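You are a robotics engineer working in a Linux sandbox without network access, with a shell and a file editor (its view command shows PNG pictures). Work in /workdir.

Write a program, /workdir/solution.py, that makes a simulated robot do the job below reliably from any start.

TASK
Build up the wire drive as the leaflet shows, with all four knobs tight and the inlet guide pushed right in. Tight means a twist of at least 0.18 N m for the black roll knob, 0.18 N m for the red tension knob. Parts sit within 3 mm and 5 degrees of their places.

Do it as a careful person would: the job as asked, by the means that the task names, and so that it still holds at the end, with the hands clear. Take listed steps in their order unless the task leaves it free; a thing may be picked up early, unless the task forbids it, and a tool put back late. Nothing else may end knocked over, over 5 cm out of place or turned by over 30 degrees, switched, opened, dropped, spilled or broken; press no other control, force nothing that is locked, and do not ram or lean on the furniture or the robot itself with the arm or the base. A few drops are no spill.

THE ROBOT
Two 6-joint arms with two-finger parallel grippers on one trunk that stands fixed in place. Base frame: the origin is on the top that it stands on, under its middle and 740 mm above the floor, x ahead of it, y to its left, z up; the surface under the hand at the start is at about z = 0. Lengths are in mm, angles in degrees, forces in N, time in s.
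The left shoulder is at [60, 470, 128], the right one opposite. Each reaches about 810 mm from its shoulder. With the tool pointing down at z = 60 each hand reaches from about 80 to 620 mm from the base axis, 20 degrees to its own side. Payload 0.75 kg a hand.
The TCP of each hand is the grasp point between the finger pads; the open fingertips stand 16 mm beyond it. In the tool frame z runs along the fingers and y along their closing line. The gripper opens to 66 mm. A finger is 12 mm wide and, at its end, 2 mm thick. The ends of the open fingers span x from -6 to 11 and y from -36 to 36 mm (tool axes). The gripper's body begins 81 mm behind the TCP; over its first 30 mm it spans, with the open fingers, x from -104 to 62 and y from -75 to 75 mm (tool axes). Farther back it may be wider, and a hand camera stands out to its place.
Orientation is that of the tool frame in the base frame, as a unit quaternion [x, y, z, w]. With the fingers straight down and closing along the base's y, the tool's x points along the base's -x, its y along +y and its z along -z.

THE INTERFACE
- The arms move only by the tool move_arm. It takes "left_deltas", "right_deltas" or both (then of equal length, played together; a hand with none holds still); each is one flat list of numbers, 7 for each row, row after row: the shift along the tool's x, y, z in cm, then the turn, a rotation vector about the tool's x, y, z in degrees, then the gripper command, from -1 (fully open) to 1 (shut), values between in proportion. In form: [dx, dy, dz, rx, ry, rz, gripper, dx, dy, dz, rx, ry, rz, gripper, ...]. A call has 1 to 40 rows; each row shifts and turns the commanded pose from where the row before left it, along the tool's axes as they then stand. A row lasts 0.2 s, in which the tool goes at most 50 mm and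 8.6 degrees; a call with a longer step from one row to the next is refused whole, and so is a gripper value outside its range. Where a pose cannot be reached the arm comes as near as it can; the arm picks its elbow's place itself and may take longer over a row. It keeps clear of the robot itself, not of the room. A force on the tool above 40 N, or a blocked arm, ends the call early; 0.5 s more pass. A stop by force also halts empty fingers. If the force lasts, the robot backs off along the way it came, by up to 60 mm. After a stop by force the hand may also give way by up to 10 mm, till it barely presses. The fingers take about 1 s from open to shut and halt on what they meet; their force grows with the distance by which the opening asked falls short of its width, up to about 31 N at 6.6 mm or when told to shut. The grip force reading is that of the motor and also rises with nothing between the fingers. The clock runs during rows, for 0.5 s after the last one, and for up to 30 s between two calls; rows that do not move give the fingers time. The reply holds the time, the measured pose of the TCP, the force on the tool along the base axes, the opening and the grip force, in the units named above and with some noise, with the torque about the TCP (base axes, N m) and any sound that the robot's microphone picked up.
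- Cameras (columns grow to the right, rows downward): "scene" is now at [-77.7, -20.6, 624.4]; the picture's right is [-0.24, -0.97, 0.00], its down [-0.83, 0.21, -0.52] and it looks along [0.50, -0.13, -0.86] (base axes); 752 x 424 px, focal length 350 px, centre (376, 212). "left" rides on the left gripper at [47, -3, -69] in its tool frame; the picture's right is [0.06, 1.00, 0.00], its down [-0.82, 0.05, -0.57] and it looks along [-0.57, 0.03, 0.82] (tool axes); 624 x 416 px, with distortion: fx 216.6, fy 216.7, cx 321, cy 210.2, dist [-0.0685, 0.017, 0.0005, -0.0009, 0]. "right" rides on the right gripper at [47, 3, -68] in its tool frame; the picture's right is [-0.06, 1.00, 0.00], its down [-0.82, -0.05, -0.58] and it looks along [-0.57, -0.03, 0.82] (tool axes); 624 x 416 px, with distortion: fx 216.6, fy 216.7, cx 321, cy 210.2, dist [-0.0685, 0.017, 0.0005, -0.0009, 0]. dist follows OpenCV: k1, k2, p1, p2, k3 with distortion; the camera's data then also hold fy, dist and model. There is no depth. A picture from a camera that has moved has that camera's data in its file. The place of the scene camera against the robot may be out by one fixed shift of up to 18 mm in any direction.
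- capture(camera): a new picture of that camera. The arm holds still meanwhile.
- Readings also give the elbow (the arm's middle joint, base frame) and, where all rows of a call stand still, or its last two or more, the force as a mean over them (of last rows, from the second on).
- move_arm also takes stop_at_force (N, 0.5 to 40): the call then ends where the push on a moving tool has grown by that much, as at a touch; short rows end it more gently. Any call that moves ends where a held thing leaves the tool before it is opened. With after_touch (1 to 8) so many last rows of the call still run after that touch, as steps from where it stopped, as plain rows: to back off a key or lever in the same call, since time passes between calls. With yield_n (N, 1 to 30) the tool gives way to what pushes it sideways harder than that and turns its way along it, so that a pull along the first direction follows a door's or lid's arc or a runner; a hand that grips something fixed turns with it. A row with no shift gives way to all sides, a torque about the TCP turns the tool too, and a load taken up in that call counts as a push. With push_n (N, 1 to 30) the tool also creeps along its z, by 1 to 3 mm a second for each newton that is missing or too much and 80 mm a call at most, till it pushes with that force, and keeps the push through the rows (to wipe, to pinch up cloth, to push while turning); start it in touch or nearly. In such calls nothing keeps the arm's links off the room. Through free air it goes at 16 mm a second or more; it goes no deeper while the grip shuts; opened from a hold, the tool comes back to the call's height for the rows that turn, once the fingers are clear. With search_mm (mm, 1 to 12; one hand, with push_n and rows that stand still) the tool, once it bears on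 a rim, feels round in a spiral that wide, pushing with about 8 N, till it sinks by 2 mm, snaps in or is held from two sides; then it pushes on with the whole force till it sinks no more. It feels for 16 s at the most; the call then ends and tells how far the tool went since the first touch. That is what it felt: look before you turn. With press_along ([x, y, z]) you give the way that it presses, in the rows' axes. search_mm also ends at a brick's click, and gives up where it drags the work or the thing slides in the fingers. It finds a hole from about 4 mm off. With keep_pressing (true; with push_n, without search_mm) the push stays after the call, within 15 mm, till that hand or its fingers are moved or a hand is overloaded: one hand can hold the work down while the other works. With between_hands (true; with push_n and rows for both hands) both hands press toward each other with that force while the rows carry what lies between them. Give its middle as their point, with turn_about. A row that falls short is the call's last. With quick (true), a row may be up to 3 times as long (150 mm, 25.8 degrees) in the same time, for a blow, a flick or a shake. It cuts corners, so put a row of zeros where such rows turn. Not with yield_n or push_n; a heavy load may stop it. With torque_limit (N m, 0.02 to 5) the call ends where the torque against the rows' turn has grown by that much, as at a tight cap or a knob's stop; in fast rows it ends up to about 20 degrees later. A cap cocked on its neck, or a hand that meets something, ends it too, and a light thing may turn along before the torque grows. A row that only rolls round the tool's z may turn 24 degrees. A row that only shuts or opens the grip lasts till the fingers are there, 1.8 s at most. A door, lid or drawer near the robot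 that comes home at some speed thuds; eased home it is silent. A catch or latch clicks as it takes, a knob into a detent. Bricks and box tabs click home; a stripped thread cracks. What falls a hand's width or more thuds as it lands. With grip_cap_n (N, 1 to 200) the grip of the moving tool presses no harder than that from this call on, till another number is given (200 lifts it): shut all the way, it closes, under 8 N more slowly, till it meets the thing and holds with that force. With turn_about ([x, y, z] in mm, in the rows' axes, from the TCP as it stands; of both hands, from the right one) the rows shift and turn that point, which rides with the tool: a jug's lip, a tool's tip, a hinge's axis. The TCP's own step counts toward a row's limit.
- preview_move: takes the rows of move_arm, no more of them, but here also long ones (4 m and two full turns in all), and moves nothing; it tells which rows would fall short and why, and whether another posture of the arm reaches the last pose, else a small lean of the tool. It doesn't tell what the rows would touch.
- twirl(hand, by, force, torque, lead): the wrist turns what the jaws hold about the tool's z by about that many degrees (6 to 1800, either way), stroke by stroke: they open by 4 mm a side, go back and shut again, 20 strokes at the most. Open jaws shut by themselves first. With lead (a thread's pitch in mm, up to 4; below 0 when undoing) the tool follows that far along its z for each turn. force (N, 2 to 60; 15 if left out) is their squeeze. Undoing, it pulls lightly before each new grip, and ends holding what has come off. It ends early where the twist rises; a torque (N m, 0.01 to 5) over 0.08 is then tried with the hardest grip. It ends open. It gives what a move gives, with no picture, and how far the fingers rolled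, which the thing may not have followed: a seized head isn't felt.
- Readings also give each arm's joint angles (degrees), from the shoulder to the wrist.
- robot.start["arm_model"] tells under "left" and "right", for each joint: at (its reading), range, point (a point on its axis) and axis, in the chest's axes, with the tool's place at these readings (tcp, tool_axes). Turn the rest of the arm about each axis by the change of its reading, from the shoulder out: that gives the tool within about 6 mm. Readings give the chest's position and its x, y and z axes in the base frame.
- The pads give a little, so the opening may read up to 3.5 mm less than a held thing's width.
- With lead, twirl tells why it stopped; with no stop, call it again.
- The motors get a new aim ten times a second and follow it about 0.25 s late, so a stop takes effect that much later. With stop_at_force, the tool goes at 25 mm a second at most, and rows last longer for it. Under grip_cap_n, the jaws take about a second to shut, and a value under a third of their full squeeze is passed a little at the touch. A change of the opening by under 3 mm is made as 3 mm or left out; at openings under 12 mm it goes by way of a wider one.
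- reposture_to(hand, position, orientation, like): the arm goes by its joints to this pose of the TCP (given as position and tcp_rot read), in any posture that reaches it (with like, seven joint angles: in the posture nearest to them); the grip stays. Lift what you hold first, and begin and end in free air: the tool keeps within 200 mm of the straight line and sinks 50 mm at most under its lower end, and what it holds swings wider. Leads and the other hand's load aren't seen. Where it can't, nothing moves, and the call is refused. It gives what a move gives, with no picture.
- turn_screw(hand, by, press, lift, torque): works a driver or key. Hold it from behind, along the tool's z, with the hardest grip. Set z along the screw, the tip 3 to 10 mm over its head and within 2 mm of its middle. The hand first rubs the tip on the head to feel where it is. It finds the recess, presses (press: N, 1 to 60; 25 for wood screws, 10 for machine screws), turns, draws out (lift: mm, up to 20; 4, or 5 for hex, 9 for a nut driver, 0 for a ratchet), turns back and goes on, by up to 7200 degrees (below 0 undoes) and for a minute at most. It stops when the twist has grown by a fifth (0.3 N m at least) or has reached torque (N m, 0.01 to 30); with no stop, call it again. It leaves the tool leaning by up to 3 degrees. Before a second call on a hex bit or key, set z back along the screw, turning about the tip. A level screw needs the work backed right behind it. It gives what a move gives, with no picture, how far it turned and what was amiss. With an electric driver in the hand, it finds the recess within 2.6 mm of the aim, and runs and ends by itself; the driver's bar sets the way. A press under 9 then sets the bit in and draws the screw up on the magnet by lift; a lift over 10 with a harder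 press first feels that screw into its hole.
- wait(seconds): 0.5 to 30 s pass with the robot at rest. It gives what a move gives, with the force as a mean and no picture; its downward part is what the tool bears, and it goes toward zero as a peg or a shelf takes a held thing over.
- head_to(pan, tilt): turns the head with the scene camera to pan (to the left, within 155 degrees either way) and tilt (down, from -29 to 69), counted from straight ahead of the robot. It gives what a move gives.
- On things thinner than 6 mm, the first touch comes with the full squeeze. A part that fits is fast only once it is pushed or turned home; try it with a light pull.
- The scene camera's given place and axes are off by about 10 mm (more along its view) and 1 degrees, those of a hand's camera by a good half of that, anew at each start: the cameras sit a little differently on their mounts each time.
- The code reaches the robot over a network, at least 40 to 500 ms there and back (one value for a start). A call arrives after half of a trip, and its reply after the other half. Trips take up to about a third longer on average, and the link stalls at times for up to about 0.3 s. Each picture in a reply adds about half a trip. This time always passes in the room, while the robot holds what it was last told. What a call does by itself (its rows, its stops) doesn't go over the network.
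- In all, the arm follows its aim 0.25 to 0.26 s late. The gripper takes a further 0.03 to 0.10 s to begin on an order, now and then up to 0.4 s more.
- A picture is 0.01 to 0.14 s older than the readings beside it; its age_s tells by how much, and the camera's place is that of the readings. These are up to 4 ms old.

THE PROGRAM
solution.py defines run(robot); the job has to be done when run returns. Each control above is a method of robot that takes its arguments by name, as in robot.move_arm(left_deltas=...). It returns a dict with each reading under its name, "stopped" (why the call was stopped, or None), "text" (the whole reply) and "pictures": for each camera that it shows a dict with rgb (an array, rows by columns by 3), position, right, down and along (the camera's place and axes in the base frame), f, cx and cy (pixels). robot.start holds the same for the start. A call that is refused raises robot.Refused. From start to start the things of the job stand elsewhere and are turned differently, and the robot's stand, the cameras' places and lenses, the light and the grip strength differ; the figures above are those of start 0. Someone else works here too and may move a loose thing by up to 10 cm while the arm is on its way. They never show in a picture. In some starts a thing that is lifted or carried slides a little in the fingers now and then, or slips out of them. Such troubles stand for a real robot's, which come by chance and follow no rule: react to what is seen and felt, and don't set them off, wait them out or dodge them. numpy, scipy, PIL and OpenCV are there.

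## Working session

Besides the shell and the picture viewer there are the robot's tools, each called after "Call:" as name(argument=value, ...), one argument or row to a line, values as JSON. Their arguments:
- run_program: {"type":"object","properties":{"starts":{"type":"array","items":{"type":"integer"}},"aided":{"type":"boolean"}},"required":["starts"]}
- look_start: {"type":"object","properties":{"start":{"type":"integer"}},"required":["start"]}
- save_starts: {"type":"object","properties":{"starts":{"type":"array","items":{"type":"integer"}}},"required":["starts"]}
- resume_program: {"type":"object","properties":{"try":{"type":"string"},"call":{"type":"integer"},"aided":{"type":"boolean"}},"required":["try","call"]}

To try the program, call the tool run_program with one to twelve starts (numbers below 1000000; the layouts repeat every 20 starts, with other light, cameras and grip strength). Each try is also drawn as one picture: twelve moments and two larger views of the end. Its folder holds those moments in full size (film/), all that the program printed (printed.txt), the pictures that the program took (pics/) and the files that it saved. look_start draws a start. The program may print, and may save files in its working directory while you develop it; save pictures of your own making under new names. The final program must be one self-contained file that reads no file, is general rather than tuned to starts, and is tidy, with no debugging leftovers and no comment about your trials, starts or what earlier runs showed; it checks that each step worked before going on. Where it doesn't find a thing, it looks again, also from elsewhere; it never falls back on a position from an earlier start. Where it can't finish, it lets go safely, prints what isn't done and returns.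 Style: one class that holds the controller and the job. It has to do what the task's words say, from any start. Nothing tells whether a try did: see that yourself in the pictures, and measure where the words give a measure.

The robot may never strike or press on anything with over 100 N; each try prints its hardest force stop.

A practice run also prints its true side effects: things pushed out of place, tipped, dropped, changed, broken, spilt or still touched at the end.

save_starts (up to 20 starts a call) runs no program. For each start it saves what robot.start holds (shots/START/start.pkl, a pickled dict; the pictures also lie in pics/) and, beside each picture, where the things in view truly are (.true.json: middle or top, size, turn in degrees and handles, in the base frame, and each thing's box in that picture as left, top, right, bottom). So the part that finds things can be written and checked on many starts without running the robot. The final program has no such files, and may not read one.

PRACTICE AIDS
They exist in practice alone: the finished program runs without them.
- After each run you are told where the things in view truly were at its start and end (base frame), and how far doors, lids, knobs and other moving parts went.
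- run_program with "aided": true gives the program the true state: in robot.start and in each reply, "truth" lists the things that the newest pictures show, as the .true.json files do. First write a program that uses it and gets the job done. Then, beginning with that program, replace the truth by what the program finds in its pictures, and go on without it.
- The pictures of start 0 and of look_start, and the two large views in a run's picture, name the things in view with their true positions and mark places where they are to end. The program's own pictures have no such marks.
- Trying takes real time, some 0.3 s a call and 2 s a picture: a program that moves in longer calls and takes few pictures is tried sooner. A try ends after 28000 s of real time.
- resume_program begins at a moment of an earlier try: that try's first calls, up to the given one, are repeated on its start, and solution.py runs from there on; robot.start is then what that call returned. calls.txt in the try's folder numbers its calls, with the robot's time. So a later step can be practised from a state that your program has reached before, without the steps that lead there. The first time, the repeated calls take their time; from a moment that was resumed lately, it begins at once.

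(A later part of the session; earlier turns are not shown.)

```bash
cd /workdir/src; sed -n 311,600p e_job.py
```

```text
    def let_go(self, hand):
        """Takes the push off the part, opens the fingers a little and lifts them clear."""
        self.relax(hand)
        self.set_jaws(hand, self.width(hand) + 10, hold=2)
        self.held[hand] = None
        self.rise(hand)

    def set_down(self, hand, tool):
        """Puts the held part on the table, with the tool in that pose."""
        self.travel(hand, shift(*LIFT) @ tool)
        part = self.held[hand]
        self.see_held(hand, self.look(hand))
        lowest = hull(placed(SHAPES[part['kind']], tool @ part['grip']))[:, 2].min()
        self.move(hand, shift(z=8 - lowest) @ tool, 8, stop_at_force=20)
        self.move(hand, shift(z=-1 - lowest) @ tool, 2, stop_at_force=15)
        place = levelled(self.tool(hand) @ part['grip'])
        self.note('set down', untwist(self.tool(hand) @ part['grip']), self.now[hand + '_wrist_force'])
        place[2, 3] = 0
        self.let_go(hand)
        self.loose.append(dict(kind=part['kind'], pose=place, score=0.9))
        self.see_loose(hand, self.loose[-1])

    def put_aside(self, hand):
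        """Sets the held part down at the nearest free place."""
        part, obstacles = self.held[hand], self.obstacles()
        for spot in self.free_spots(part['kind'], obstacles, self.tool(hand)[:3, 3]):
            stances = self.stances(hand, part['kind'], part['meant'], spot, LIFT, obstacles)
            tool = self.allowed(hand, [stance for stance in stances if stance[0] < 1.5])
            if tool is not None:
                return self.set_down(hand, tool)
        raise RuntimeError('there is no place to set the part down')

    def empty_hands(self):
        """Leaves both hands empty and clear of the things."""
        for hand in SIDE:
            if self.holds(hand) and self.held[hand]['on_seat']:
                self.let_go(hand)
            elif self.holds(hand):
                self.put_aside(hand)
            elif self.held[hand] is not None:
                self.held[hand] = None
                self.rise(hand)

    # ------------------------------------------------------------ fitting

    def aim(self, hand, step):
        """Looks at the held part and the drive; returns the part's seat, turned as the part is held."""
        view, part = self.look(hand), self.held[hand]
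        self.check_grip(hand, view)
        drive = self.see_drive(hand, view, placed(SHAPES[part['kind']], self.tool(hand) @ part['grip']))
        seat = drive @ step['seat']
        angle, period = yaw_of(inv(seat) @ self.tool(hand) @ part['grip']), PERIOD[part['kind']]
        return seat @ turn('z', angle - (wrap(angle, period) if period else 0))

    def lead(self, hand, step, seat, gap, pace=6, **options):
        """Brings the held part to that distance from its seat."""
        self.move(hand, shift(*self.outward(step) * gap) @ seat @ inv(self.held[hand]['grip']), pace, **options)

    def offset(self, hand, step, seat):
        """How far the held part still is from its seat, and how far its leading end lies to the side."""
        end = [0, -28.8, 8] if step['kind'] == 'inlet guide' else [0, 0, 0]
        miss = apply(self.tool(hand) @ self.held[hand]['grip'], end) - apply(seat, end)
        return miss @ self.outward(step), np.linalg.norm(np.cross(miss, self.outward(step)))

    def line_up(self, hand, step, seat):
        """Brings the part to the mouth of its seat, always from one side, so that friction plays no tricks."""
        for attempt in range(8):
            for gap in (9, 5, 1.5)[attempt == 0:]:
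                self.lead(hand, step, seat, step['depth'] + gap)
            self.note('lined', untwist(inv(seat) @ self.tool(hand) @ self.held[hand]['grip']), '%.1f' % self.offset(hand, step, seat)[1])
            gap, aside = self.offset(hand, step, seat)
            if gap > step['depth'] + 8 and self.outward(step) @ self.now[hand + '_wrist_force'] > 10:
                self.back_out(hand, step, 15)
                raise RuntimeError('something is in the way of the seat')
            if aside < 0.8 + 0.1 * attempt:
                break

    def back_out(self, hand, step, distance):
        """Takes the push off the held part and draws it straight back."""
        self.relax(hand)
        for share in (1, 0.7, 0.4):
            goal = shift(*self.outward(step) * distance * share) @ self.tool(hand)
            if self.solve(hand, goal, 1) is not None:
                return self.move(hand, goal, 6)

    def hover(self, plan, step):
        """Brings the hand to where it has the seat before it, well clear of the drive."""
        tool = shift(*self.outward(step) * (step['depth'] + 8)) @ plan['put']
        self.travel(plan['hand'], self.raised(plan['hand'], tool, tool[2, 3] + 12))

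    def stand_over(self, plan, step, higher=0):
        """Brings the empty hand over the seat and what may stand on it, and opens it wide."""
        height = plan['put'][2, 3] + LIFT[2] + plan.get('gap', step['depth']) * step['out'][2] + higher
        self.travel(plan['hand'], self.raised(plan['hand'], plan['put'], height))
        self.set_jaws(plan['hand'], plan['grip']['width'] + 26)

    def inspect(self, plan, step):
        """Looks for the step's part on its seat, from several places if need be; returns whether it is there."""
        self.park(OTHER[plan['hand']])
        for higher in (0, 25):
            self.stand_over(plan, step, higher)
            if self.see_seated(plan, step):
                return True
        self.set_jaws(plan['hand'], 66)
        return any(self.visit(plan['hand'], (self.drive() @ step['seat'])[:3, 3], heading, 60, 170)
                   and self.see_seated(plan, step) for heading in (0, 60, 120))

    def start_thread(self, hand):
        """Gives a knob its first turn; returns whether it then holds against a light pull."""
        self.press(hand, -UP, 3, self.rolling(hand, np.linspace(self.roll(hand), STROKE[1], 16)[1:]))
        before = self.tool(hand)
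        self.press(hand, UP, 5, hold=3)
        self.note('pulled %.1f' % (self.tool(hand) - before)[2, 3], self.now[hand + '_wrist_force'])
        return self.holds(hand) and apart(before, self.tool(hand)) < 5

    def enter(self, plan, step):
        """Starts the held part on its seat."""
        hand = plan['hand']
        for attempt in range(5):
            self.hover(plan, step)
            self.lead(hand, step, self.aim(hand, step), step['depth'] + 8)
            seat = plan['seat'] = self.aim(hand, step)
            self.line_up(hand, step, seat)
            if step['out'] is LEFT:
                self.lead(hand, step, seat, step['depth'] - 7, 2, stop_at_force=15)
            if 'knob' in step['kind'] and attempt == 0:
                self.press(hand, -UP, 4, hold=6)
            else:
                self.press(hand, -self.outward(step), 8, search_mm=3 if attempt < 2 else 6)
            self.see_held(hand, self.look(hand))
            self.note('pressed', untwist(inv(seat) @ self.tool(hand) @ self.held[hand]['grip']), self.now[hand + '_wrist_force'])
            gap = self.offset(hand, step, seat)[0]
            if self.start_thread(hand) if 'knob' in step['kind'] else gap < 0.62 * step['depth']:
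                self.held[hand]['on_seat'], plan['gap'] = True, gap
                return
            self.back_out(hand, step, max(0, step['depth'] + 10 - self.offset(hand, step, seat)[0]))
        raise RuntimeError('the part does not go onto its seat')

    def regrip(self, plan, step):
        """Takes hold of a part that stands on its seat."""
        hand = plan['hand']
        self.see_seated(plan, step)
        tool = shift(*(plan['seat'] - plan['put'] @ plan['grip']['pose'])[:3, 3]) @ plan['put']
        self.grasp(hand, step['kind'], plan['grip'], shift(*plan['gap'] * self.outward(step)) @ tool)
        self.held[hand]['on_seat'] = True
        plan['seat'] = tool @ plan['grip']['pose']

    def work_home(self, plan, step):
        """Pushes a started part home; a round one is turned to and fro, and the inlet guide pushed firmly."""
        hand = plan['hand']
        if not self.holds(hand):
            self.regrip(plan, step)
        seat, firm = plan['seat'], step['kind'] == 'inlet guide'
        turns = np.array([4, 8, 12, 8, 4, 0, -4, -8, -12, -8, -4, 0]) * (not PERIOD[step['kind']])
        for force in (14, 20) if firm else (5, 8, 10):
            gap = self.offset(hand, step, seat)[0]
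            if gap < 1.5 and not firm:
                break
            if gap > 3 and tilt_of(inv(seat) @ self.tool(hand) @ self.held[hand]['grip']) > 2 and not firm:
                self.relax(hand)
                self.lead(hand, step, seat, gap, 2, stop_at_force=20)
            grip = self.held[hand]['grip']
            path = [self.solve(hand, self.tool(hand) @ grip @ turn('z', angle) @ inv(grip), 0) for angle in turns]
            self.press(hand, -self.outward(step), force, [q for q in path if q is not None])
            self.see_held(hand, self.look(hand))
            self.note('worked', force, untwist(inv(seat) @ self.tool(hand) @ self.held[hand]['grip']), self.now[hand + '_wrist_force'])
        plan['gap'] = max(0, self.offset(hand, step, seat)[0])
        self.let_go(hand)
        if not self.inspect(plan, step) or plan['gap'] > (2 if firm else 2.8):
            raise RuntimeError('the part is not seen to be home')

    def tighten(self, hand):
        """Turns a knob on in small steps; returns whether the twist has risen well over what is asked."""
        peak = 0.0
        for _ in range(14):
            if peak > 2 * TIGHT or self.roll(hand) > STROKE[1]:
                break
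            self.roll_to(hand, self.roll(hand) + 4, 2, hold=2)
            peak = max(peak, -np.dot(self.now[hand + '_moment'], self.tool(hand)[:3, 2]))
            self.note('  twist %.2f' % -np.dot(self.now[hand + '_moment'], self.tool(hand)[:3, 2]), 'roll %.0f' % self.roll(hand))
        return peak > TIGHT + WRIST_FRICTION and self.holds(hand)

    def screw_home(self, plan, step):
        """Turns a started knob down, stroke by stroke, till it is tight."""
        hand = plan['hand']
        self.relax(hand)
        for _ in range(12):
            self.set_jaws(hand, plan['grip']['width'] + 11, hold=1)
            self.held[hand] = None
            self.roll_to(hand, STROKE[0])
            self.regrip(plan, step)
            free = self.roll_to(hand, STROKE[1], 23 if plan['gap'] > 2.2 else 14, torque_limit=0.12)
            self.note('stroke', 'roll %.0f' % self.roll(hand), self.now[hand + '_wrist_force'], self.width(hand), self.now[hand + '_grasp_force'])
            plan['gap'] = max(0, plan['gap'] - THREAD_PITCH * (self.roll(hand) - STROKE[0]) / 360)
            if not self.holds(hand):
                raise RuntimeError('the fingers came off the knob')
            if not free and plan['gap'] < 2.5 and self.tighten(hand):
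                return self.let_go(hand)
        raise RuntimeError('the knob does not get tight')

    # ------------------------------------------------------------ the job

    def fetch(self, step):
        """Gets the step's part into a hand that can fit it; returns the plan, or None if there is none."""
        surveys = 0
        if self.missing():
            self.survey()
        for _ in range(14):
            plan = self.choose(step)
            if plan is None:
                self.note('no plan')
                if surveys == 3:
                    break
                self.survey(thorough=surveys == 1)
                surveys += 1
                continue
            self.note('plan', plan['hand'], plan['part']['kind'], 'cost %.1f' % plan['cost'], 'STAGE' if plan.get('staging') else 'fit', 'tilt %.0f' % tilt_of(plan['take'] @ DOWN), plan['take'][:3, 3], plan['put'][:3, 3])
            if not self.take(plan):
                continue
            if plan.get('staging'):
                self.set_down(plan['hand'], plan['put'])
                continue
            if 'knob' in step['kind']:
                roll = SIDE[plan['hand']] * self.solve(plan['hand'], plan['put'], -5)[5]
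                plan['put'] = plan['put'] @ turn('z', STROKE[0] - roll)
            return plan
        return None

    def is_started(self, plan, step):
        """After a setback: whether a part has got onto the step's seat. If so, the hand is brought over it."""
        started = 'gap' in plan and (self.inspect(plan, step) or 'knob' in step['kind'])
        if not started and self.missing():
            self.survey()
            started = step['kind'] in self.missing() and self.inspect(plan, step)
        if started:
            self.stand_over(plan, step)
        return started

    def install(self, step):
        """Fits the step's part and sees that it is home, trying anew after each setback."""
        plan = None
        for _ in range(8):
            try:
                self.empty_hands()
                if plan is None or not self.is_started(plan, step):
                    plan = None
                    plan = self.fetch(step)
                    if plan is None:
                        break
                    self.enter(plan, step)
                return self.screw_home(plan, step) if 'knob' in step['kind'] else self.work_home(plan, step)
            except (RuntimeError, self.robot.Refused) as setback:
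                print('%s: %s' % (step['kind'], setback))
                self.note('SETBACK')
        raise RuntimeError('the %s could not be fitted' % step['kind'])

    def build(self):
        try:
            self.begin()
            self.carry_on()
        except (RuntimeError, self.robot.Refused) as setback:
            print('Stopped: %s.' % setback)
        self.withdraw()

    def carry_on(self):
        while self.steps:
            step = self.steps[0]
            self.note('== STEP', step['kind'], step['seat'][:3, 3], 't=%.0f' % self.now['time_s'])
            self.install(step)
            self.fitted += placed(SHAPES[step['kind']], step['seat'])
            self.steps.pop(0)

    def withdraw(self):
        """Lets go of what is held, takes the hands away and tells how the job stands."""
        for action in (self.empty_hands, lambda: self.park('left'), lambda: self.park('right')):
            try:
                action()
            except (RuntimeError, self.robot.Refused) as setback:
                print('While withdrawing: %s.' % setback)
        left = ', '.join(step['kind'] for step in self.steps)
        print('Not fitted: %s.' % left if left else 'The drive is built.')

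    def note(self, *words):
        print('  ', *words)
```

```bash
cd /workdir/src; cat ed.py pr.sh res.py rx.py sh.py lay.py; cat du.py; ls /workdir /workdir/runs 2>/dev/null | head -60
```

```text
def sub(f,a,b,n=1):
    s=open(f).read(); assert s.count(a)==n,(f,a,s.count(a)); open(f,'w').write(s.replace(a,b))
def between(f,a,b,new):
    s=open(f).read(); i=s.index(a); j=s.index(b,i); open(f,'w').write(s[:i]+new+s[j:])
#!/bin/bash
sed 's/ *$//; s/ stops so far.*//' /workdir/runs/$1/printed.txt | grep -v '^    \[c[0-9]* t=[0-9]*\]$' | cut -c1-${W:-300}
import sys,pickle,base64,os
run,label=sys.argv[1],int(sys.argv[2]); body=sys.argv[3] if len(sys.argv)>3 else 'b.carry_on(); b.withdraw()'
e=[e for e in pickle.load(open(f'/workdir/runs/{run}/log.pkl','rb')) if e['kind']=='snap' and e['label']==label][-1]
open('/workdir/src/er.py','w').write("def experiment(b):\n    b.restore(%r, %d)\n    %s\n"%(base64.b64encode(e['data']).decode(),e['call'],body))
os.system('/workdir/src/mk.sh er.py'); print('resume',run,'call',e['call'])
import sys,pickle,base64,os
# rx.py RUN LABEL CALL file : experiment body from file, builder state from the snap
run,label,call=sys.argv[1],int(sys.argv[2]),int(sys.argv[3]); body=open(sys.argv[4]).read()
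L=pickle.load(open(f'/workdir/runs/{run}/log.pkl','rb'))
e=[e for e in L if e['kind']=='snap' and e['label']==label][-1]
open('/workdir/src/er.py','w').write("def experiment(b):\n    b.restore(%r, %d)\n%s\n"%(base64.b64encode(e['data']).decode(),call,''.join('    '+l+'\n' for l in body.split('\n'))))
os.system('/workdir/src/mk.sh er.py')
from du import *
a=sys.argv; c='-c' in a; a=[x for x in a if x!='-c']; n=[int(x) for x in a[2:]]
show(a[1],n,cols=min(len(n),4 if c else 3),w=480 if c else 624,crop=(180,130,440,390) if c else None)
from du import *
import time
class R: start={}
class B(WireDriveBuilder):
    def allowed(s,h,st): return st[0][1] if st else None
def layout(s):
    b=B(R); v,_=shot(s,'scene'); v['like']=likenesses(v['rgb'],wood_tone(v)); D=find_drive(v)[0]; b.state[:4]=D[0,3]+2,D[1,3],0,0; b.leaflet=placed(LEAFLET,find_leaflet(v)[0]); b.sc=find_drive(v)[1],find_leaflet(v)[1]
    for c in ('scene','left','right'):
        for k in (s,s+20,s+40):
            for t in json.load(open(f'/workdir/shots/{k}/pics/000_{c}.true.json'))['things']:
                if t['name'] in KIND:
                    p=dict(kind=truepose(t)[0],pose=truepose(t)[1],score=.8)
                    if not any(overlap(p,o) for o in b.loose): b.loose.append(p)
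    return b
if __name__=='__main__':
  for s in ([int(x) for x in sys.argv[1:]] or range(20)):
    b=layout(s); out=[]; t0=time.time(); n=len(b.loose)
    for st in STEPS:
        o=''
        for k in range(5):
            p=b.choose(st)
            if p is None: o+='NONE'; break
            o+=('['+p['part']['kind']+']' if p['part']['kind']!=st['kind'] else '')+'%s%.0f'%(p['hand'][0],p['cost'])+('/%.0f'%tilt_of(p['take']@DOWN) if tilt_of(p['take']@DOWN)>20 else '')+('*' if p['grip']['width'] in (29.8,46.8) else ''); b.forget(p['part'])
            if not p.get('staging'): break
            o+='>'; b.loose.append(dict(p['part'],pose=p['put']@p['grip']['pose']))
        out.append(o); b.fitted+=placed(SHAPES[st['kind']],st['seat']); b.steps.pop(0)
    print(s,b.state[:2].round(),np.round(b.sc,2),n,' '.join(out),'%.0fs'%(time.time()-t0),[(p['kind'],p['pose'][:2,3].round()) for p in b.loose],flush=True)
import sys,pickle,json,glob; sys.path.insert(0,'/workdir/src'); sys.path.append('/workdir/dev')
exec(''.join(open('/workdir/src/'+f).read() for f in ('a_geo.py','b_models.py','c_vision.py','d_ctrl.py','e_job.py')))
from mont import mont
np.set_printoptions(precision=2, suppress=True, linewidth=200, legacy='1.25')
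def load(run):
    L=pickle.load(open(f'/workdir/runs/{run}/log.pkl','rb'))
    for e in L:
        if e['kind']=='pic' and 'png' in e['view']: e['view']['rgb']=cv2.imdecode(np.frombuffer(e['view'].pop('png'),np.uint8),1)
    return L
def picd(run): return {e['no']:e for e in load(run) if e['kind']=='pic'}
def show(run,nos,cols=3,w=624,crop=None):
    P=picd(run); ims=[]
    for n in nos:
        im=bgr(P[n]); im=im if P[n]['h']=='scene' else im[::-1,::-1]
        if crop and P[n]['h']!='scene': im=im[crop[1]:crop[3],crop[0]:crop[2]]
        h=int(w*(crop[3]-crop[1])/(crop[2]-crop[0])) if crop else w*2//3
        im=cv2.resize((255*(im/255.)**.8).astype(np.uint8),(w,h),interpolation=cv2.INTER_CUBIC); cv2.putText(im,'#%d'%n,(4,20),0,.7,(0,255,255),2); ims.append(im)
    while len(ims)%cols: ims.append(ims[0]*0)
    cv2.imwrite('/workdir/v/a.png',np.vstack([np.hstack(ims[i:i+cols]) for i in range(0,len(ims),cols)]))
def builder(run,label):
    import zlib
    e=[e for e in load(run) if e['kind']=='snap' and e['label']==label][-1]
    class R: start=e['r']
    b=WireDriveBuilder(R); b.__dict__.update(pickle.loads(zlib.decompress(e['data']))); return b
def pics(run,tag=None): return [e for e in load(run) if e['kind']=='pic' and (tag is None or e.get('tag')==tag)]
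def bgr(e): return np.ascontiguousarray((e['view'] if 'view' in e else e)['rgb'][...,::-1])
def rd(r,h):
    M=shift(*r[h+'_position']); M[:3,:3]=Rotation.from_quat(r[h+'_tcp_rot']).as_matrix(); return M
def mkview(e):
    v=dict(e['view']); v['edges']=edge_channels(v['rgb']); h=e['h']
    v['free']=~finger_mask(v,e['mount'],e['r'][h+'_width']) if h in SIDE else np.ones(v['rgb'].shape[:2],bool); return v
def draw(v,items,centre=None,half=60,sc=3.5,gam=.7):
    im=cv2.resize((255*(v['rgb'][...,::-1]/255.)**gam).astype(np.uint8),None,fx=sc,fy=sc,interpolation=cv2.INTER_CUBIC)
    for pts,col in items:
        for p in project(v,pts): cv2.circle(im,tuple(np.round(((p+.5)*sc-.5)*16).astype(int)),18,col,-1,cv2.LINE_AA,4)
    if centre is not None:
        u=project(v,centre); im=cv2.getRectSubPix(im,(int(2*half*sc),)*2,tuple(map(float,u*sc)))
    return np.ascontiguousarray(im[::-1,::-1])
def joint(build,par,free,views,Ms,priors,S,schedule,prior=2.0):
    """refine model parameters and poses; the edges' motion per parameter is found by nearest marks"""
    from scipy.spatial import cKDTree
    par=dict(par); p0=dict(par); Si=np.linalg.inv(S)
    for rng in schedule:
        shape=build(par); n=len(free); N=n+6*len(Ms); obs=[]
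        alt=[build(dict(par,**{k:par[k]+0.004})) for k in free]
        for v,M in zip(views,Ms):
            rows=visible_edges(v,shape,M); eye=inv(M)[:3,3]; P=rows[:,:3]; dX=[]
            for a in alt:
                Q=np.vstack([solid_edges(s,eye) for s in a])[:,:3]; d,i=cKDTree(Q).query(P); dX.append((Q[i]-P)/0.004*(d<0.02)[:,None])
            px=project(v,apply(M,P)); al=unit(project(v,apply(M,P+.1*rows[:,3:6]))-px); nr=al[:,::-1]*[-1,1]
            off,g=find_edges(v['edges'],px,nr,rng,False); obs.append((P,np.array(dX),px+nr*off[:,None],nr,rows[:,9]*np.minimum(g/12,1)))
        dp=np.zeros(n)
        for it in range(4):
            H=np.zeros((N,N)); g=np.zeros(N); R=[]
            for j,(v,(P,dX,uv,nr,w0)) in enumerate(zip(views,obs)):
                M=Ms[j]; X=P+np.tensordot(dp,dX,1); f=lambda M,X:((project(v,apply(M,X))-uv)*nr).sum(1); r=f(M,X); R.append(r[w0>0])
                J=np.array([(f(M,X+.01*d)-r)/.01 for d in dX]+[(f(M@twist(d),X)-r)/.01 for d in np.eye(6)*.01]).T
                s=max(.5,rng*.45); w=w0/(1+(r/s)**2)/(1.5*s)**2; ix=np.r_[np.arange(n),n+6*j+np.arange(6)]
                H[np.ix_(ix,ix)]+=J.T@(J*w[:,None]); g[ix]+=J.T@(w*r); ix=ix[n:]; H[np.ix_(ix,ix)]+=Si; g[ix]+=Si@untwist(inv(priors[j])@M)
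            H[np.arange(n),np.arange(n)]+=1/prior**2; g[:n]+=(dp+[par[k]-p0[k] for k in free])/prior**2
            d=-np.linalg.solve(H,g); dp+=d[:n]
            for j in range(len(Ms)): Ms[j]=Ms[j]@twist(d[n+6*j:n+6*j+6])
        for k,x in zip(free,dp): par[k]+=x
    R=np.concatenate(R); print('inl',(np.abs(R)<0.7).mean().round(3),'med',np.median(np.abs(R)).round(3),{k:round(float(v),2) for k,v in par.items()})
    return par,Ms
KIND={'centre guide':('centre guide',90,(0,0)),'drive gear':('gear',0,(0,0)),'blue feed roll':('feed roll',0,(0,0)),'black roll knob':('black knob',0,(0,0)),'red tension knob':('red knob',0,(0,0)),'pressure arm':('pressure arm',90,(15,0)),'inlet guide':('inlet guide',-90,(0,5.5))}
def truepose(t): k,y,o=KIND[t['name']]; return k,shift(*t['centre'][:2])@turn('z',t['yaw']+y)@shift(*o)
def rays(v,px):
    K=np.array([[v['f'],0,v['cx']],[0,v.get('fy',v['f']),v['cy']],[0,0,1]]); u=cv2.undistortPoints(np.asarray(px,float)[:,None],K,np.array(v.get('dist',np.zeros(5)),float))[:,0]; return np.c_[u,np.ones(len(u))]
def shot(s,cam):
    from scipy.optimize import least_squares
    d=pickle.load(open(f'/workdir/shots/{s}/start.pkl','rb')); v=dict(d['pictures'][cam]); C=shift(*v['position']); C[:3,:3]=Rotation.from_matrix(np.transpose([v['right'],v['down'],v['along']])).as_matrix()
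    th=[t for t in json.load(open(f'/workdir/shots/{s}/pics/000_{cam}.true.json'))['things'] if t['name'] in KIND and 'box' in t]; H,W=v['rgb'].shape[:2]
    th=[t for t in th if t['box'][0]>3 and t['box'][1]>3 and t['box'][2]<W-3 and t['box'][3]<H-3]; v['nominal']=C
    if len(th)<4: return None,None
    pts=[np.vstack([apply(truepose(t)[1]@so['at'],so['marks'][:,:3]) for so in SHAPES[truepose(t)[0]]]) for t in th]
    def res(y):
        A=inv(C@twist(y)); r=[]
        for t,p in zip(th,pts): u=project(v,apply(A,p)); r+=list((u.min(0)+u.max(0))/2-(np.add(t['box'][:2],t['box'][2:])/2-.5))
        return np.r_[r,y/([15]*3+[3]*3)]
    r=least_squares(res,np.zeros(6),loss='soft_l1'); v['pose']=C@twist(r.x); v['edges']=edge_channels(v['rgb'])
    v['free']=np.ones((H,W),bool) if cam=='scene' else ~finger_mask(v,CAMERA_MOUNT[cam]@shift(z=5),62); v['res']=np.median(abs(r.fun[:-6]))
    return v,th
def trace(run,a,b,hand):
    L=load(run); st=None
    for e in L:
        if e['kind']=='pic':
            st=e['state']
            if a<=locals().get('n',0)<=b: print('   pic',e['no'])
        if 'n' in e: n=e['n']
        if 'n' in e and a<=n<=b and 'r' in e:
            class R: start=e['r']
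            B=WireDriveBuilder(R); B.state=st; T=inv(B.drive())@B.tool(hand); k=e['args']; d=np.reshape(k.get(hand+'_deltas',[0]*7),(-1,7))
            print(n,'rows',len(d),'sum',d[:,:6].sum(0)*[10,10,10,1,1,1],{x:y for x,y in k.items() if 'deltas' not in x and x!='press_along'},'->',T[:3,3],'tilt %.1f roll %.0f'%(tilt_of(T@DOWN),B.roll(hand)),'w',e['r'][hand+'_width'],'F',e['r'][hand+'_wrist_force'],(e['r']['stopped'] or '')[11:70])
def scatter(series,xl,yl,title='',size=(310,250)):
    im=np.full((size[1],size[0],3),255,np.uint8); f=lambda x,y:(int((x-xl[0])/(xl[1]-xl[0])*size[0]),int((yl[1]-y)/(yl[1]-yl[0])*size[1]))
    cv2.line(im,f(xl[0],0),f(xl[1],0),(190,)*3); cv2.line(im,f(0,yl[0]),f(0,yl[1]),(190,)*3)
    for (X,Y),c in zip(series,[(0,0,255),(255,0,0),(0,150,0),(0,0,0),(200,0,200)]):
        for x,y in zip(X,Y): cv2.circle(im,f(np.clip(x,-1e4,1e4),np.clip(y,-1e4,1e4)),1,c,-1)
    cv2.putText(im,'%s x%.2g..%.2g y%.2g..%.2g'%(title,*xl,*yl),(3,12),0,.4,(0,0,0)); cv2.rectangle(im,(0,0),(size[0]-1,size[1]-1),(0,0,0)); return im
def grid(ims,cols): cv2.imwrite('/workdir/v/a.png',np.vstack([np.hstack(ims[i:i+cols]) for i in range(0,len(ims),cols)]))
def jac(h,q):
    T=forward(h,q); J=[]
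    for d in np.eye(6)*1e-3:
        U=forward(h,q+d); J.append(np.r_[(U-T)[:3,3]/1000, Rotation.from_matrix(U[:3,:3]@T[:3,:3].T).as_rotvec()]/np.radians(1e-3))
    return np.array(J)
def tr(run,p0,p1,hand=None):
    L=load(run); n=[i for i,e in enumerate(L) if e['kind']=='pic' and e['no'] in (p0,p1)]; hand=hand or L[n[0]]['h']
    a=[e['n'] for e in L[n[0]:n[1]] if 'n' in e]; trace(run,a[0],a[-1],hand)
/workdir:
__pycache__
dev
pics
runs
shots
solution.py
src
start0
v

/workdir/runs:
002_start0
003_start0
004_start0
005_start1
006_start0
007_start1
007_start17
007_start18
007_start3
008_start0
008_start1
009_start10
009_start13
012_start6
013_start6
014_start3
014_start6
015_start0
015_start1
015_start13
015_start3
016_start10
016_start14
016_start2
016_start6
017_start11
017_start12
017_start15
017_start16
017_start19
017_start22
017_start26
017_start4
017_start5
017_start7
017_start8
017_start9
018_start5
019_start100
019_start101
019_start103
019_start105
019_start108
019_start110
019_start113
019_start114
019_start115
019_start117
```

```bash
cd /workdir/src; W=220 ./pr.sh 020_start105; cat x1.txt; W=200 ./pr.sh 019_start100 | grep -n -A32 "STEP black" | head -90
```

```text
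  #60 plan right black knob cost 4.7 fit tilt 0 [ 338.9  -273.89   23.69] [314.1   40.59  98.66]
  #61 loose [('black knob', array([ 345.4 , -273.53,    0.13]), 0, 0.83)]
  #61 at grasp [ 0.37 -0.75  1.15  0.27  0.23  0.06]
  #62 held black knob share 0.66 [-0.24  0.09  0.09 -0.11 -0.03  0.  ] w 28.6
  #63 held black knob share 0.78 [-0.64 -0.02  0.51 -0.01  0.07 -0.  ] w 28.6
  #63 drive right share 0.72 wide 0.74 [ 0.05  0.04  0.    0.05 -0.09  0.07]
  #64 held black knob share 0.76 [-0.16 -0.02  0.23  0.   -0.04  0.  ] w 28.6
  #64 drive right share 0.73 wide 0.75 [-0.01  0.01  0.07  0.05 -0.01  0.04]
  #64 lined [-0.15 -0.16  9.04 -0.09 -0.12 -0.01] 0.2
  #65 held black knob share 0.75 [ 0.01  0.02  0.01  0.04 -0.03 -0.  ] w 28.6
  #65 pressed [ 0.12  0.03  7.84 -0.13 -0.16  0.02] [-5.2, -11.3, -1.4]
  #65 pulled 0.1 [-3.9, -7.0, -8.5]
  #66 drive right share 0.70 wide 0.71 [-0.02  0.06  0.03  0.1   0.03  0.04]
  #66 seated 6.8 share 0.69
  #66 at grasp [ 0.77  0.37 -0.92  0.02  0.48 -0.08]
  #66 stroke roll 165 [-0.5, -1.8, -4.1] 28.0 28.3
  #67 drive right share 0.72 wide 0.75 [-0.07 -0.05  0.11  0.06  0.07 -0.  ]
  #67 seated 5.7 share 0.68
  #67 at grasp [ 0.74  0.17 -2.06 -0.06  0.34 -0.18]
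  #67 stroke roll 165 [-2.3, -2.4, -6.4] 28.3 28.1
  #68 drive right share 0.72 wide 0.72 [-0.01  0.05  0.06  0.09  0.01  0.03]
  #68 seated 4.7 share 0.72
  #68 at grasp [ 0.62 -0.51  2.04 -0.   -0.24  0.05]
  #68 stroke roll 165 [8.0, 13.9, 1.2] 28.3 27.8
  #69 drive right share 0.73 wide 0.73 [ 0.01  0.03  0.03  0.03 -0.01  0.01]
  #69 seated 3.5 share 0.70
  #69 at grasp [-0.15  0.66 -1.19 -0.15 -0.17  0.1 ]
  #69 stroke roll 165 [1.7, 4.0, -2.0] 28.8 27.8
  #70 drive right share 0.71 wide 0.71 [ 0.    0.02  0.02  0.04 -0.01  0.  ]
  #70 seated 2.5 share 0.64
  #70 at grasp [-0.58 -0.32 -0.43 -0.22  0.06  0.15]
  #70 stroke roll 164 [0.0, -1.3, -4.5] 28.8 28.3
  #71 drive right share 0.76 wide 0.77 [ 0.05  0.06 -0.14  0.06 -0.05  0.02]
  #71 seated 0.9 share 0.62
  #71 at grasp [-0.62 -0.07 -4.05  0.13  0.05  0.25]
    [c349 t=790] row 19 (right hand): the torque grew by the amount asked
  #71 stroke roll 64 [6.5, 11.1, 7.2] 28.0 27.9
  #71   twist 0.18 roll 66
  #71   twist 0.24 roll 69
  #71   twist 0.25 roll 73
  #71   twist 0.31 roll 77
  #71   twist 0.32 roll 81
  #71   twist 0.36 roll 85
  #71   twist 0.28 roll 89
  #71   twist 0.19 roll 94
  #71   twist 0.11 roll 98
  #71   twist 0.19 roll 102
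  #71   twist 0.24 roll 105
  #71   twist 0.28 roll 109
    [c362 t=816] row 4 (right hand): the held thing left the tool
  #71   twist 0.00 roll 113
  #71   twist -0.03 roll 117
    [c365 t=822] row 8 (right hand): the force on the tool passed its limit at 55 N (the readings are from after the stop)
  #72 seated 0.4 share 0.60
    [c367 t=830] row 27 (right hand): the force on the tool passed its limit at 48 N (the readings are from after the stop)
  #72 at grasp [-35.83  -7.96  -3.89  -9.29  -1.61 118.76]
black knob: the fingers met something on their way down
  #72 SETBACK
  #73 drive right share 0.73 wide 0.74 [ 0.04  0.06  0.05  0.05 -0.06  0.  ]
  #73 seated 1.0 share 0.67
  #74 drive right share 0.77 wide 0.78 [ 0.03  0.1   0.02  0.09 -0.07  0.02]
  #74 seated 3.1 share 0.59
  #74 at grasp [-0.8   0.12  0.39 -0.12  0.07 -0.1 ]
    [c387 t=868] row 2 (right hand): the torque grew by the amount asked
  #74 stroke roll -156 [-1.2, 1.2, -0.2] 28.3 28.1
  #75 drive right share 0.77 wide 0.77 [ 0.06  0.19 -0.04  0.16 -0.08 -0.03]
  #75 seated 0.4 share 0.69
  #75 at grasp [ 0.5  -0.43  0.51  0.14  0.4   0.21]
    [c394 t=879] row 3 (right hand): the torque grew by the amount asked
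  #75 stroke roll -153 [-1.8, -3.6, -0.1] 28.3 28.2
  #75   twist 0.25 roll -153
  #75   twist 0.28 roll -149
  #75   twist 0.27 roll -145
  #75   twist 0.33 roll -141
  #75   twist 0.05 roll -136
  #75   twist 0.14 roll -133
  #75   twist 0.23 roll -129
  #75   twist 0.11 roll -124
  #75   twist 0.16 roll -121
    [c404 t=899] row 5 (right hand): the held thing left the tool
  #75   twist -0.03 roll -116
  #75   twist 0.04 roll -112
  #75   twist 0.02 roll -108
  #75   twist 0.06 roll -104
  #75   twist -0.01 roll -100
  #76 seated 0.5 share 0.77
  #76 at grasp [-1.7   0.13  3.99 -0.31 -0.46  0.09]
    [c420 t=926] row 3 (right hand): the torque grew by the amount asked
  #76 stroke roll -149 [-2.0, -3.4, -2.2] 28.3 27.8
  #76   twist 0.27 roll -149
  #76   twist 0.47 roll -146
  #76 plan right black knob cost 3.0 fit tilt 0 [ 374.6  -141.28   24.5 ] [314.47 -39.55  98.52]
  #77 loose [('black knob', array([ 376.14, -139.92,    0.23]), 0, 0.86)]
  #77 plan right black knob cost 2.7 fit tilt 0 [ 376.14 -139.92   24.73] [314.47 -39.55  98.52]
  #78 loose [('black knob', array([ 375.84, -139.94,    0.2 ]), 0, 0.85)]
  #78 at grasp [ 0.28 -0.19 -0.27  0.27 -0.06 -0.12]
  #79 held black knob share 0.85 [ 0.15  0.06  0.07 -0.03  0.01 -0.01] w 28.6
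  #80 held black knob share 0.78 [-0.19  0.01  0.47  0.07  0.13 -0.  ] w 28.6
  #81 held black knob share 0.78 [-0.15 -0.01  0.18 -0.01  0.02  0.  ] w 28.6
  #81 drive right share 0.79 wide 0.78 [ 0.1   0.05  0.03  0.06 -0.11  0.02]
  #81 lined [ 0.01  1.26 11.19  0.11 -0.26  0.03] 1.3
  #81 lined [ 0.35  0.15  9.96 -0.09 -0.08 -0.06] 0.4
  #82 held black knob share 0.75 [-0.13 -0.04  0.12 -0.08  0.    0.01] w 28.6
  #82 pressed [-0.02  0.3   7.93 -0.1   0.05 -0.15] [-1.9, -2.7, 1.8]
  #82 pulled 0.2 [0.4, 1.3, -11.1]
  #83 drive right share 0.80 wide 0.80 [ 0.08  0.05  0.02  0.06 -0.1   0.  ]
  #83 seated 6.8 share 0.68
  #83 at grasp [-0.47  0.7   1.22 -0.03 -0.4   0.09]
  #83 stroke roll 165 [1.1, 2.0, -5.6] 28.0 27.7
  #84 seated 5.7 share 0.64
  #84 at grasp [-0.25  0.62 -0.96 -0.09 -0.19 -0.27]
  #84 stroke roll 165 [-1.9, -4.3, -0.3] 28.3 28.1
  #85 drive right share 0.78 wide 0.79 [ 0.09  0.03  0.03  0.07 -0.1  -0.01]
  #85 seated 4.6 share 0.66
  #85 at grasp [ 0.36  0.07  0.62 -0.03  0.07 -0.09]
  #85 stroke roll 165 [-0.6, -0.7, 6.6] 28.3 28.0
  #86 drive right share 0.76 wide 0.80 [ 0.13  0.01  0.03  0.14 -0.12 -0.04]
  #86 seated 3.4 share 0.64
  #86 at grasp [-0.22  0.61  0.06 -0.28  0.12  0.05]
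  #86 stroke roll 165 [2.4, 2.3, -3.3] 28.8 28.4
  #87 seated 2.4 share 0.66
  #87 at grasp [-0.5  -0.1  -0.11 -0.39 -0.38 -0.08]
  #87 stroke roll 164 [-0.9, -2.9, 2.0] 28.8 27.9
  #88 drive right share 0.76 wide 0.80 [ 0.06 -0.04 -0.    0.08 -0.06 -0.  ]
  #88 seated 1.2 share 0.71
  #88 at grasp [-0.72  0.23  0.24 -0.28 -0.35  0.05]
    [c506 t=1101] row 19 (right hand): the torque grew by the amount asked
  #88 stroke roll 65 [0.5, -0.2, -1.1] 28.0 28.3
  #88   twist 0.16 roll 66
  #88   twist 0.21 roll 70
  #88   twist 0.27 roll 74
  #88   twist 0.31 roll 77
  #88   twist 0.41 roll 81
END
h='right'; b.opening[h]=0
def st(t): print(t,'t=%.1f'%b.now['time_s'],b.now[h+'_position'],b.now[h+'_joint angles'],b.now[h+'_wrist_force'],b.width(h),b.now['stopped'])
st('begin')
aim=motor_aim(h,b.angles(h),np.zeros(6))
b.now=b.robot.reposture_to(hand=h,position=aim[:3,3].tolist(),orientation=Rotation.from_matrix(aim[:3,:3]).as_quat().tolist(),like=list(b.now[h+'_joint angles']))
print(b.now['text'][-400:]); st('repost')
b.lag[h]=np.zeros(6)
b.set_jaws(h,40,hold=1); st('open')
b.roll_to(h,-160); st('rolled')
80:  #50 == STEP black knob [-20.5  40.   75. ] t=461
81-  #50 plan right black knob cost 0.0 fit tilt 0 [ 175.86 -128.79   24.42] [266.51 -60.46  97.58]
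82-  #51 loose [('black knob', array([ 170.59, -124.89,    0.26]), 0, 0.67)]
83-  #51 at grasp [ 0.67 -0.59  0.46 -0.04  0.14  0.34]
84-  #52 held black knob share 0.68 [ 0.12  0.07  0.17 -0.25  0.06 -0.01] w 28.0
85-  #53 held black knob share 0.78 [-0.35  0.    0.3  -0.1   0.12 -0.  ] w 28.0
86-  #54 held black knob share 0.76 [-0.03 -0.01 -0.02 -0.02  0.05  0.  ] w 28.0
87-  #54 lined [-0.68  0.32  8.62  0.11  0.32  0.12] 0.8
88-    [c282 t=521] row 2 (right hand): SANK the right: [0.9, 1.0, -2.3]
89-  #55 held black knob share 0.78 [-1.22  0.07 -2.09  0.36 -0.1  -0.01] w 28.0
90-  #55 pressed [-0.58  0.33  8.42  0.41  0.34 -0.34] [1.0, 1.8, 0.1]
91-  #55 pulled 0.2 [0.5, -0.6, -16.2]
92-  #56 seated 6.7 share 0.66
93-  #56 at grasp [-0.18 -0.67  1.04 -0.22  0.31 -0.42]
94-  #56 stroke roll 165 [0.5, 1.8, -5.1] 28.0 33.1
95-  #57 seated 5.8 share 0.68
96-  #57 at grasp [ 0.27  0.01 -0.82  0.    0.03  0.31]
97-  #57 stroke roll 165 [-3.5, -8.0, -0.2] 28.6 33.3
98-  #58 seated 4.7 share 0.78
99-  #58 at grasp [ 0.56  0.12 -0.32 -0.02 -0.23  0.06]
100-  #58 stroke roll 165 [-2.9, -5.1, 0.9] 28.8 33.1
101-  #59 seated 3.5 share 0.70
102-  #59 at grasp [ 0.11  0.15 -1.4   0.04 -0.08  0.17]
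103-  #59 stroke roll 165 [-2.8, -5.2, 0.0] 28.6 33.1
104-  #60 seated 2.3 share 0.67
105-  #60 at grasp [ 0.7   0.95 -0.27 -0.34  0.26 -0.19]
106-  #60 stroke roll 165 [3.1, 6.7, -0.3] 28.0 32.7
107-  #61 seated 1.3 share 0.66
108-  #61 at grasp [ 0.12 -0.32  0.46  0.08 -0.19  0.06]
109-    [c336 t=619] row 18 (right hand): the torque grew by the amount asked
110-  #61 stroke roll 55 [-0.7, -0.2, 0.3] 28.0 32.8
111-  #61   twist 0.18 roll 56
112-  #61   twist 0.25 roll 60
--
116:  #61 == STEP black knob [-20.5 -40.   75. ] t=632
117-  #61 plan right black knob cost 0.0 fit tilt 0 [ 336.87 -347.47   24.36] [ 266.96 -140.28   97.39]
118-  #62 loose [('black knob', array([ 326.74, -354.58,    0.22]), 0, 0.68)]
119-  #62 at grasp [ 0.14 -0.24  2.19  0.03  0.08  0.22]
120-  #63 held black knob share 0.67 [ 0.2   0.03  1.12 -0.17  0.02 -0.  ] w 28.8
121-  #64 held black knob share 0.76 [-0.8  -0.05  0.84  0.05  0.11  0.  ] w 28.8
122-  #65 held black knob share 0.80 [-0.06 -0.01  0.09  0.09 -0.    0.  ] w 28.8
123-  #65 lined [-0.17  0.82 10.95  0.36 -0.15  0.11] 0.8
124-  #65 lined [ 0.39 -0.23 10.63 -0.26 -0.18  0.11] 0.5
125-    [c372 t=694] the right: [0.1, 0.1, -0.8]
126-  #66 held black knob share 0.78 [-0.06  0.01 -0.56 -0.21 -0.14 -0.  ] w 28.8
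127-  #66 pressed [-0.44  0.07  8.37 -0.17  0.07  0.49] [-3.9, -8.2, 10.7]
128-  #66 pulled 0.2 [1.0, 1.9, -15.5]
129-  #67 seated 6.8 share 0.67
130-  #67 at grasp [ 0.02 -0.21 -0.19  0.11  0.13 -0.31]
131-  #67 stroke roll 165 [4.7, 5.8, -1.2] 28.8 33.3
132-  #68 seated 5.8 share 0.68
133-  #68 at grasp [ 0.46 -1.34  1.94  0.4  -0.01 -0.16]
134-  #68 stroke roll 165 [2.4, 5.1, 7.2] 28.3 32.9
135-  #69 seated 4.7 share 0.67
136-  #69 at grasp [-0.43 -0.09  2.27  0.11  0.14  0.21]
137-  #69 stroke roll 164 [-0.1, -1.9, -0.9] 28.0 33.0
138-  #70 seated 3.6 share 0.68
139-  #70 at grasp [ 0.12 -0.64  0.56 -0.04 -0.51  0.07]
140-  #70 stroke roll 165 [-1.4, -1.9, -0.1] 28.3 32.6
141-  #71 seated 2.5 share 0.68
142-  #71 at grasp [ 0.31 -0.03  0.44  0.11 -0.59  0.32]
143-  #71 stroke roll 165 [-1.2, -2.6, -0.8] 28.6 32.4
144-  #72 seated 1.3 share 0.70
145-  #72 at grasp [ 0.13  0.6  -0.42 -0.07 -0.77  0.43]
146-    [c419 t=786] row 18 (right hand): the torque grew by the amount asked
147-  #72 stroke roll 60 [1.9, 1.6, 1.0] 28.8 32.9
148-  #72   twist 0.18 roll 61
```

```bash
cd /workdir/src; for r in /workdir/runs/017* /workdir/runs/019*; do b=$(basename $r); echo "== $b"; ./pr.sh $b | grep -E "twist|== STEP (black|red)" | sed -E 's/.*twist (-?[0-9.]+).*/\1/; s/.*STEP (black|red).*/\n\1:/' | tr '\n' ' ' | sed 's/ \(black\|red\):/\n  \1:/g'; echo; done
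```

```text
== 017_start11

  black: 0.23 0.27 0.38 
  black: 0.14 0.16 0.21 0.25 0.32 0.37 
  red: 0.32 0.37 
  red: 0.18 0.29 0.28 0.23 0.17 0.14 0.23 0.30 0.42 
== 017_start12

  black: 0.19 0.28 0.31 0.39 
  black: 0.16 0.17 0.28 0.25 0.13 0.22 0.30 0.39 
  red: 0.09 0.12 0.17 0.27 0.27 0.35 0.36 0.47 
  red: 0.21 0.29 0.37 
== 017_start15

== 017_start16

  black: 0.17 0.24 0.23 0.36 
  black: 0.26 0.31 0.37 
  red: 0.17 0.25 0.32 0.40 
  red: 0.15 0.17 0.24 0.29 0.37 
== 017_start19

  black: 0.22 0.33 0.44 
  black: 0.17 0.22 0.29 0.30 0.34 0.41 
  red: 0.18 0.23 0.32 0.32 0.38 
  red: 0.23 0.36 
== 017_start22

  black: 0.26 0.36 
  black: 0.24 0.31 0.34 0.39 
  red: 0.24 0.38 
  red: 0.13 0.22 0.28 0.35 0.33 0.31 0.21 0.12 0.23 0.35 0.28 0.29 0.18 0.15 
== 017_start26

  black: 0.11 0.15 0.26 0.22 0.26 0.35 0.39 
  black: 0.26 0.29 0.40 
  red: 0.17 0.22 0.32 0.33 0.40 
  red: 0.17 0.20 0.19 0.12 0.24 0.28 0.33 0.36 0.36 
== 017_start4

  black: 0.22 0.24 0.36 
  black: 0.18 0.22 0.26 0.32 0.39 
  red: 0.26 0.30 0.36 0.49 
  red: 0.23 0.31 0.33 0.40 
== 017_start5

  black: 
== 017_start7

  black: 0.19 0.27 0.29 0.30 0.41 
  black: 0.27 0.28 0.38 
  red: 0.21 0.20 0.33 0.21 0.19 0.29 0.33 0.38 
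  red: 0.19 0.20 0.29 0.34 0.46 
== 017_start8

  black: 0.22 0.23 0.26 0.34 0.29 0.32 0.07 0.09 0.17 0.27 0.22 -0.02 0.05 0.03 
  black: 0.25 0.32 0.35 0.35 0.33 0.11 0.10 0.18 0.29 0.16 0.01 0.04 0.22 0.24 
  red: 0.17 0.29 0.36 
  red: 0.24 0.31 0.30 0.27 0.07 0.08 0.21 0.18 0.10 0.25 0.02 0.11 0.17 0.33 
== 017_start9

  black: 0.23 0.25 0.36 
  black: 0.18 0.25 0.26 0.35 0.40 
  red: 0.25 0.19 0.39 
  red: 0.29 0.39 
== 019_start100

  black: 0.18 0.25 0.28 0.33 0.37 
  black: 0.18 0.16 0.12 0.14 0.25 0.27 0.29 0.37 
  red: 0.15 0.19 0.26 0.25 0.38 
  red: 0.09 0.24 0.22 0.30 0.37 
== 019_start101

  black: 0.16 0.21 0.27 0.29 0.35 0.34 0.39 
  black: 0.29 0.29 0.39 
  red: 0.22 0.36 
  red: 0.14 0.21 0.29 0.26 0.39 
== 019_start103

  black: 0.21 0.27 0.34 0.35 0.40 
  black: 0.28 0.29 0.31 0.34 0.30 0.31 0.15 0.12 0.22 0.29 0.19 0.05 0.13 0.22 
  red: 0.13 0.16 0.05 0.11 0.17 0.23 0.24 0.23 0.10 0.07 0.19 0.26 0.14 0.41 
  red: 0.33 0.35 0.30 0.32 0.12 0.09 0.23 0.23 0.07 0.09 0.02 0.14 0.15 0.31 
== 019_start105

  black: 0.25 0.25 0.31 0.31 0.38 
  black: 0.15 0.15 0.10 0.19 0.19 0.25 0.25 0.31 0.37 
  red: 0.21 0.20 0.28 0.32 0.36 
  red: 0.27 0.33 0.34 0.37 
== 019_start108

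== 019_start110

  black: 0.26 0.34 0.33 0.43 
  black: 0.22 0.27 0.36 
  red: 0.12 0.09 0.14 0.18 0.23 0.29 0.30 0.36 
  red: 0.17 0.14 0.23 0.28 0.37 
== 019_start113

  black: 0.20 0.23 0.28 0.33 0.41 
  black: 0.30 0.33 0.39 
  red: 0.18 0.22 0.27 0.35 0.38 
  red: 0.28 0.34 0.41 
== 019_start114

  black: 0.19 0.20 0.34 0.36 
  black: 0.17 0.21 0.27 0.32 0.41 
  red: 0.25 0.31 0.37 
  red: 0.22 0.29 0.36 
== 019_start115

  black: 0.16 0.22 0.28 0.39 
  black: 0.16 0.18 0.27 0.30 0.34 0.38 
  red: 0.14 0.28 0.26 0.31 0.40 
  red: 0.25 0.26 0.34 0.32 0.39 
== 019_start117

== 019_start118

== 019_start119

  black: 0.17 0.24 0.28 0.34 0.41 
  black: 0.16 0.20 0.26 0.18 0.23 0.33 0.32 0.36 0.43 
  red: 0.18 0.23 0.28 0.38 
  red: 0.21 0.34 0.41 
```

```bash
cd /workdir/runs; ls 019_start103 019_start103/film | head -40; head -c 1500 019_start103/calls.txt; ls /workdir/dev; cat /workdir/dev/notes* 2>/dev/null | head -50
```

```text
019_start103:
calls.txt
film
film.png
log.pkl
pics
printed.txt
solution.py

019_start103/film:
00_0s.png
01_42s.png
02_96s.png
03_165s.png
04_303s.png
05_490s.png
06_804s.png
07_997s.png
08_1237s.png
09_1525s.png
10_1894s.png
11_2300s.png
1 4.1 s move_arm
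2 8.0 s move_arm
3 9.3 s head_to
4 9.6 s capture
5 12.4 s move_arm
6 12.7 s capture
7 14.8 s move_arm
8 15.0 s capture
9 15.6 s preview_move
10 21.3 s move_arm
11 21.6 s capture
12 22.5 s preview_move
13 26.2 s move_arm
14 26.5 s capture
15 27.2 s preview_move
16 31.9 s move_arm
17 32.2 s capture
18 32.9 s preview_move
19 37.0 s move_arm
20 37.3 s capture
21 38.0 s preview_move
22 42.1 s move_arm
23 42.4 s capture
24 43.0 s preview_move
25 46.6 s move_arm
26 46.8 s capture
27 47.5 s preview_move
28 56.2 s move_arm
29 62.2 s move_arm
30 62.4 s capture
31 63.0 s preview_move
32 69.6 s move_arm
33 69.8 s capture
34 70.5 s preview_move
35 75.5 s move_arm
36 77.3 s move_arm
37 77.5 s capture
38 79.8 s move_arm
39 80.1 s capture
40 80.7 s preview_move
41 85.2 s move_arm
42 85.5 s capture
43 86.4 s preview_move
44 90.2 s move_arm
45 90.4 s capture
46 91.1 s preview_move
47 96.2 s move_arm
48 96.5 s capture
49 97.1 s preview_move
50 100.3 s move_arm
51 100.5 s capture
52 101.2 s preview_move
53 105.5 s move_arm
54 105.8 s capture
55 106.5 s preview_move
56 110.0 s move_arm
57 110.3 s capture
58 110.9 s preview_move
59 119.7 s move_arm
60 125.7 s move_arm
61 125.9 s capture
62 126.6 s preview_move
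63 133.9 s move_arm
64 134.2 s capture
65 134.8 s preview_move
66 140.0 s move_arm
67 140.2 s capture
68 145.9 s preview_move
69 146.1 s preview_move
70 147.4 s move_arm
71 147.7 s preview_move
72 156.5 s move_arm
73 157.8 s move_arm
74 158.1 s capture
75 160.5 s move_arm
76ba0.py
ba1.py
cal0.py
cal1.py
dev2.py
e1.py
e_job_015.py
edge0.py
fin0.py
fin1.py
fin2.py
fr0.py
kin.py
lay.py
lib0.py
lib1.py
lib2.py
mk.sh
mont.py
scene0.py
src_bak_1300
t.py
util.py
```

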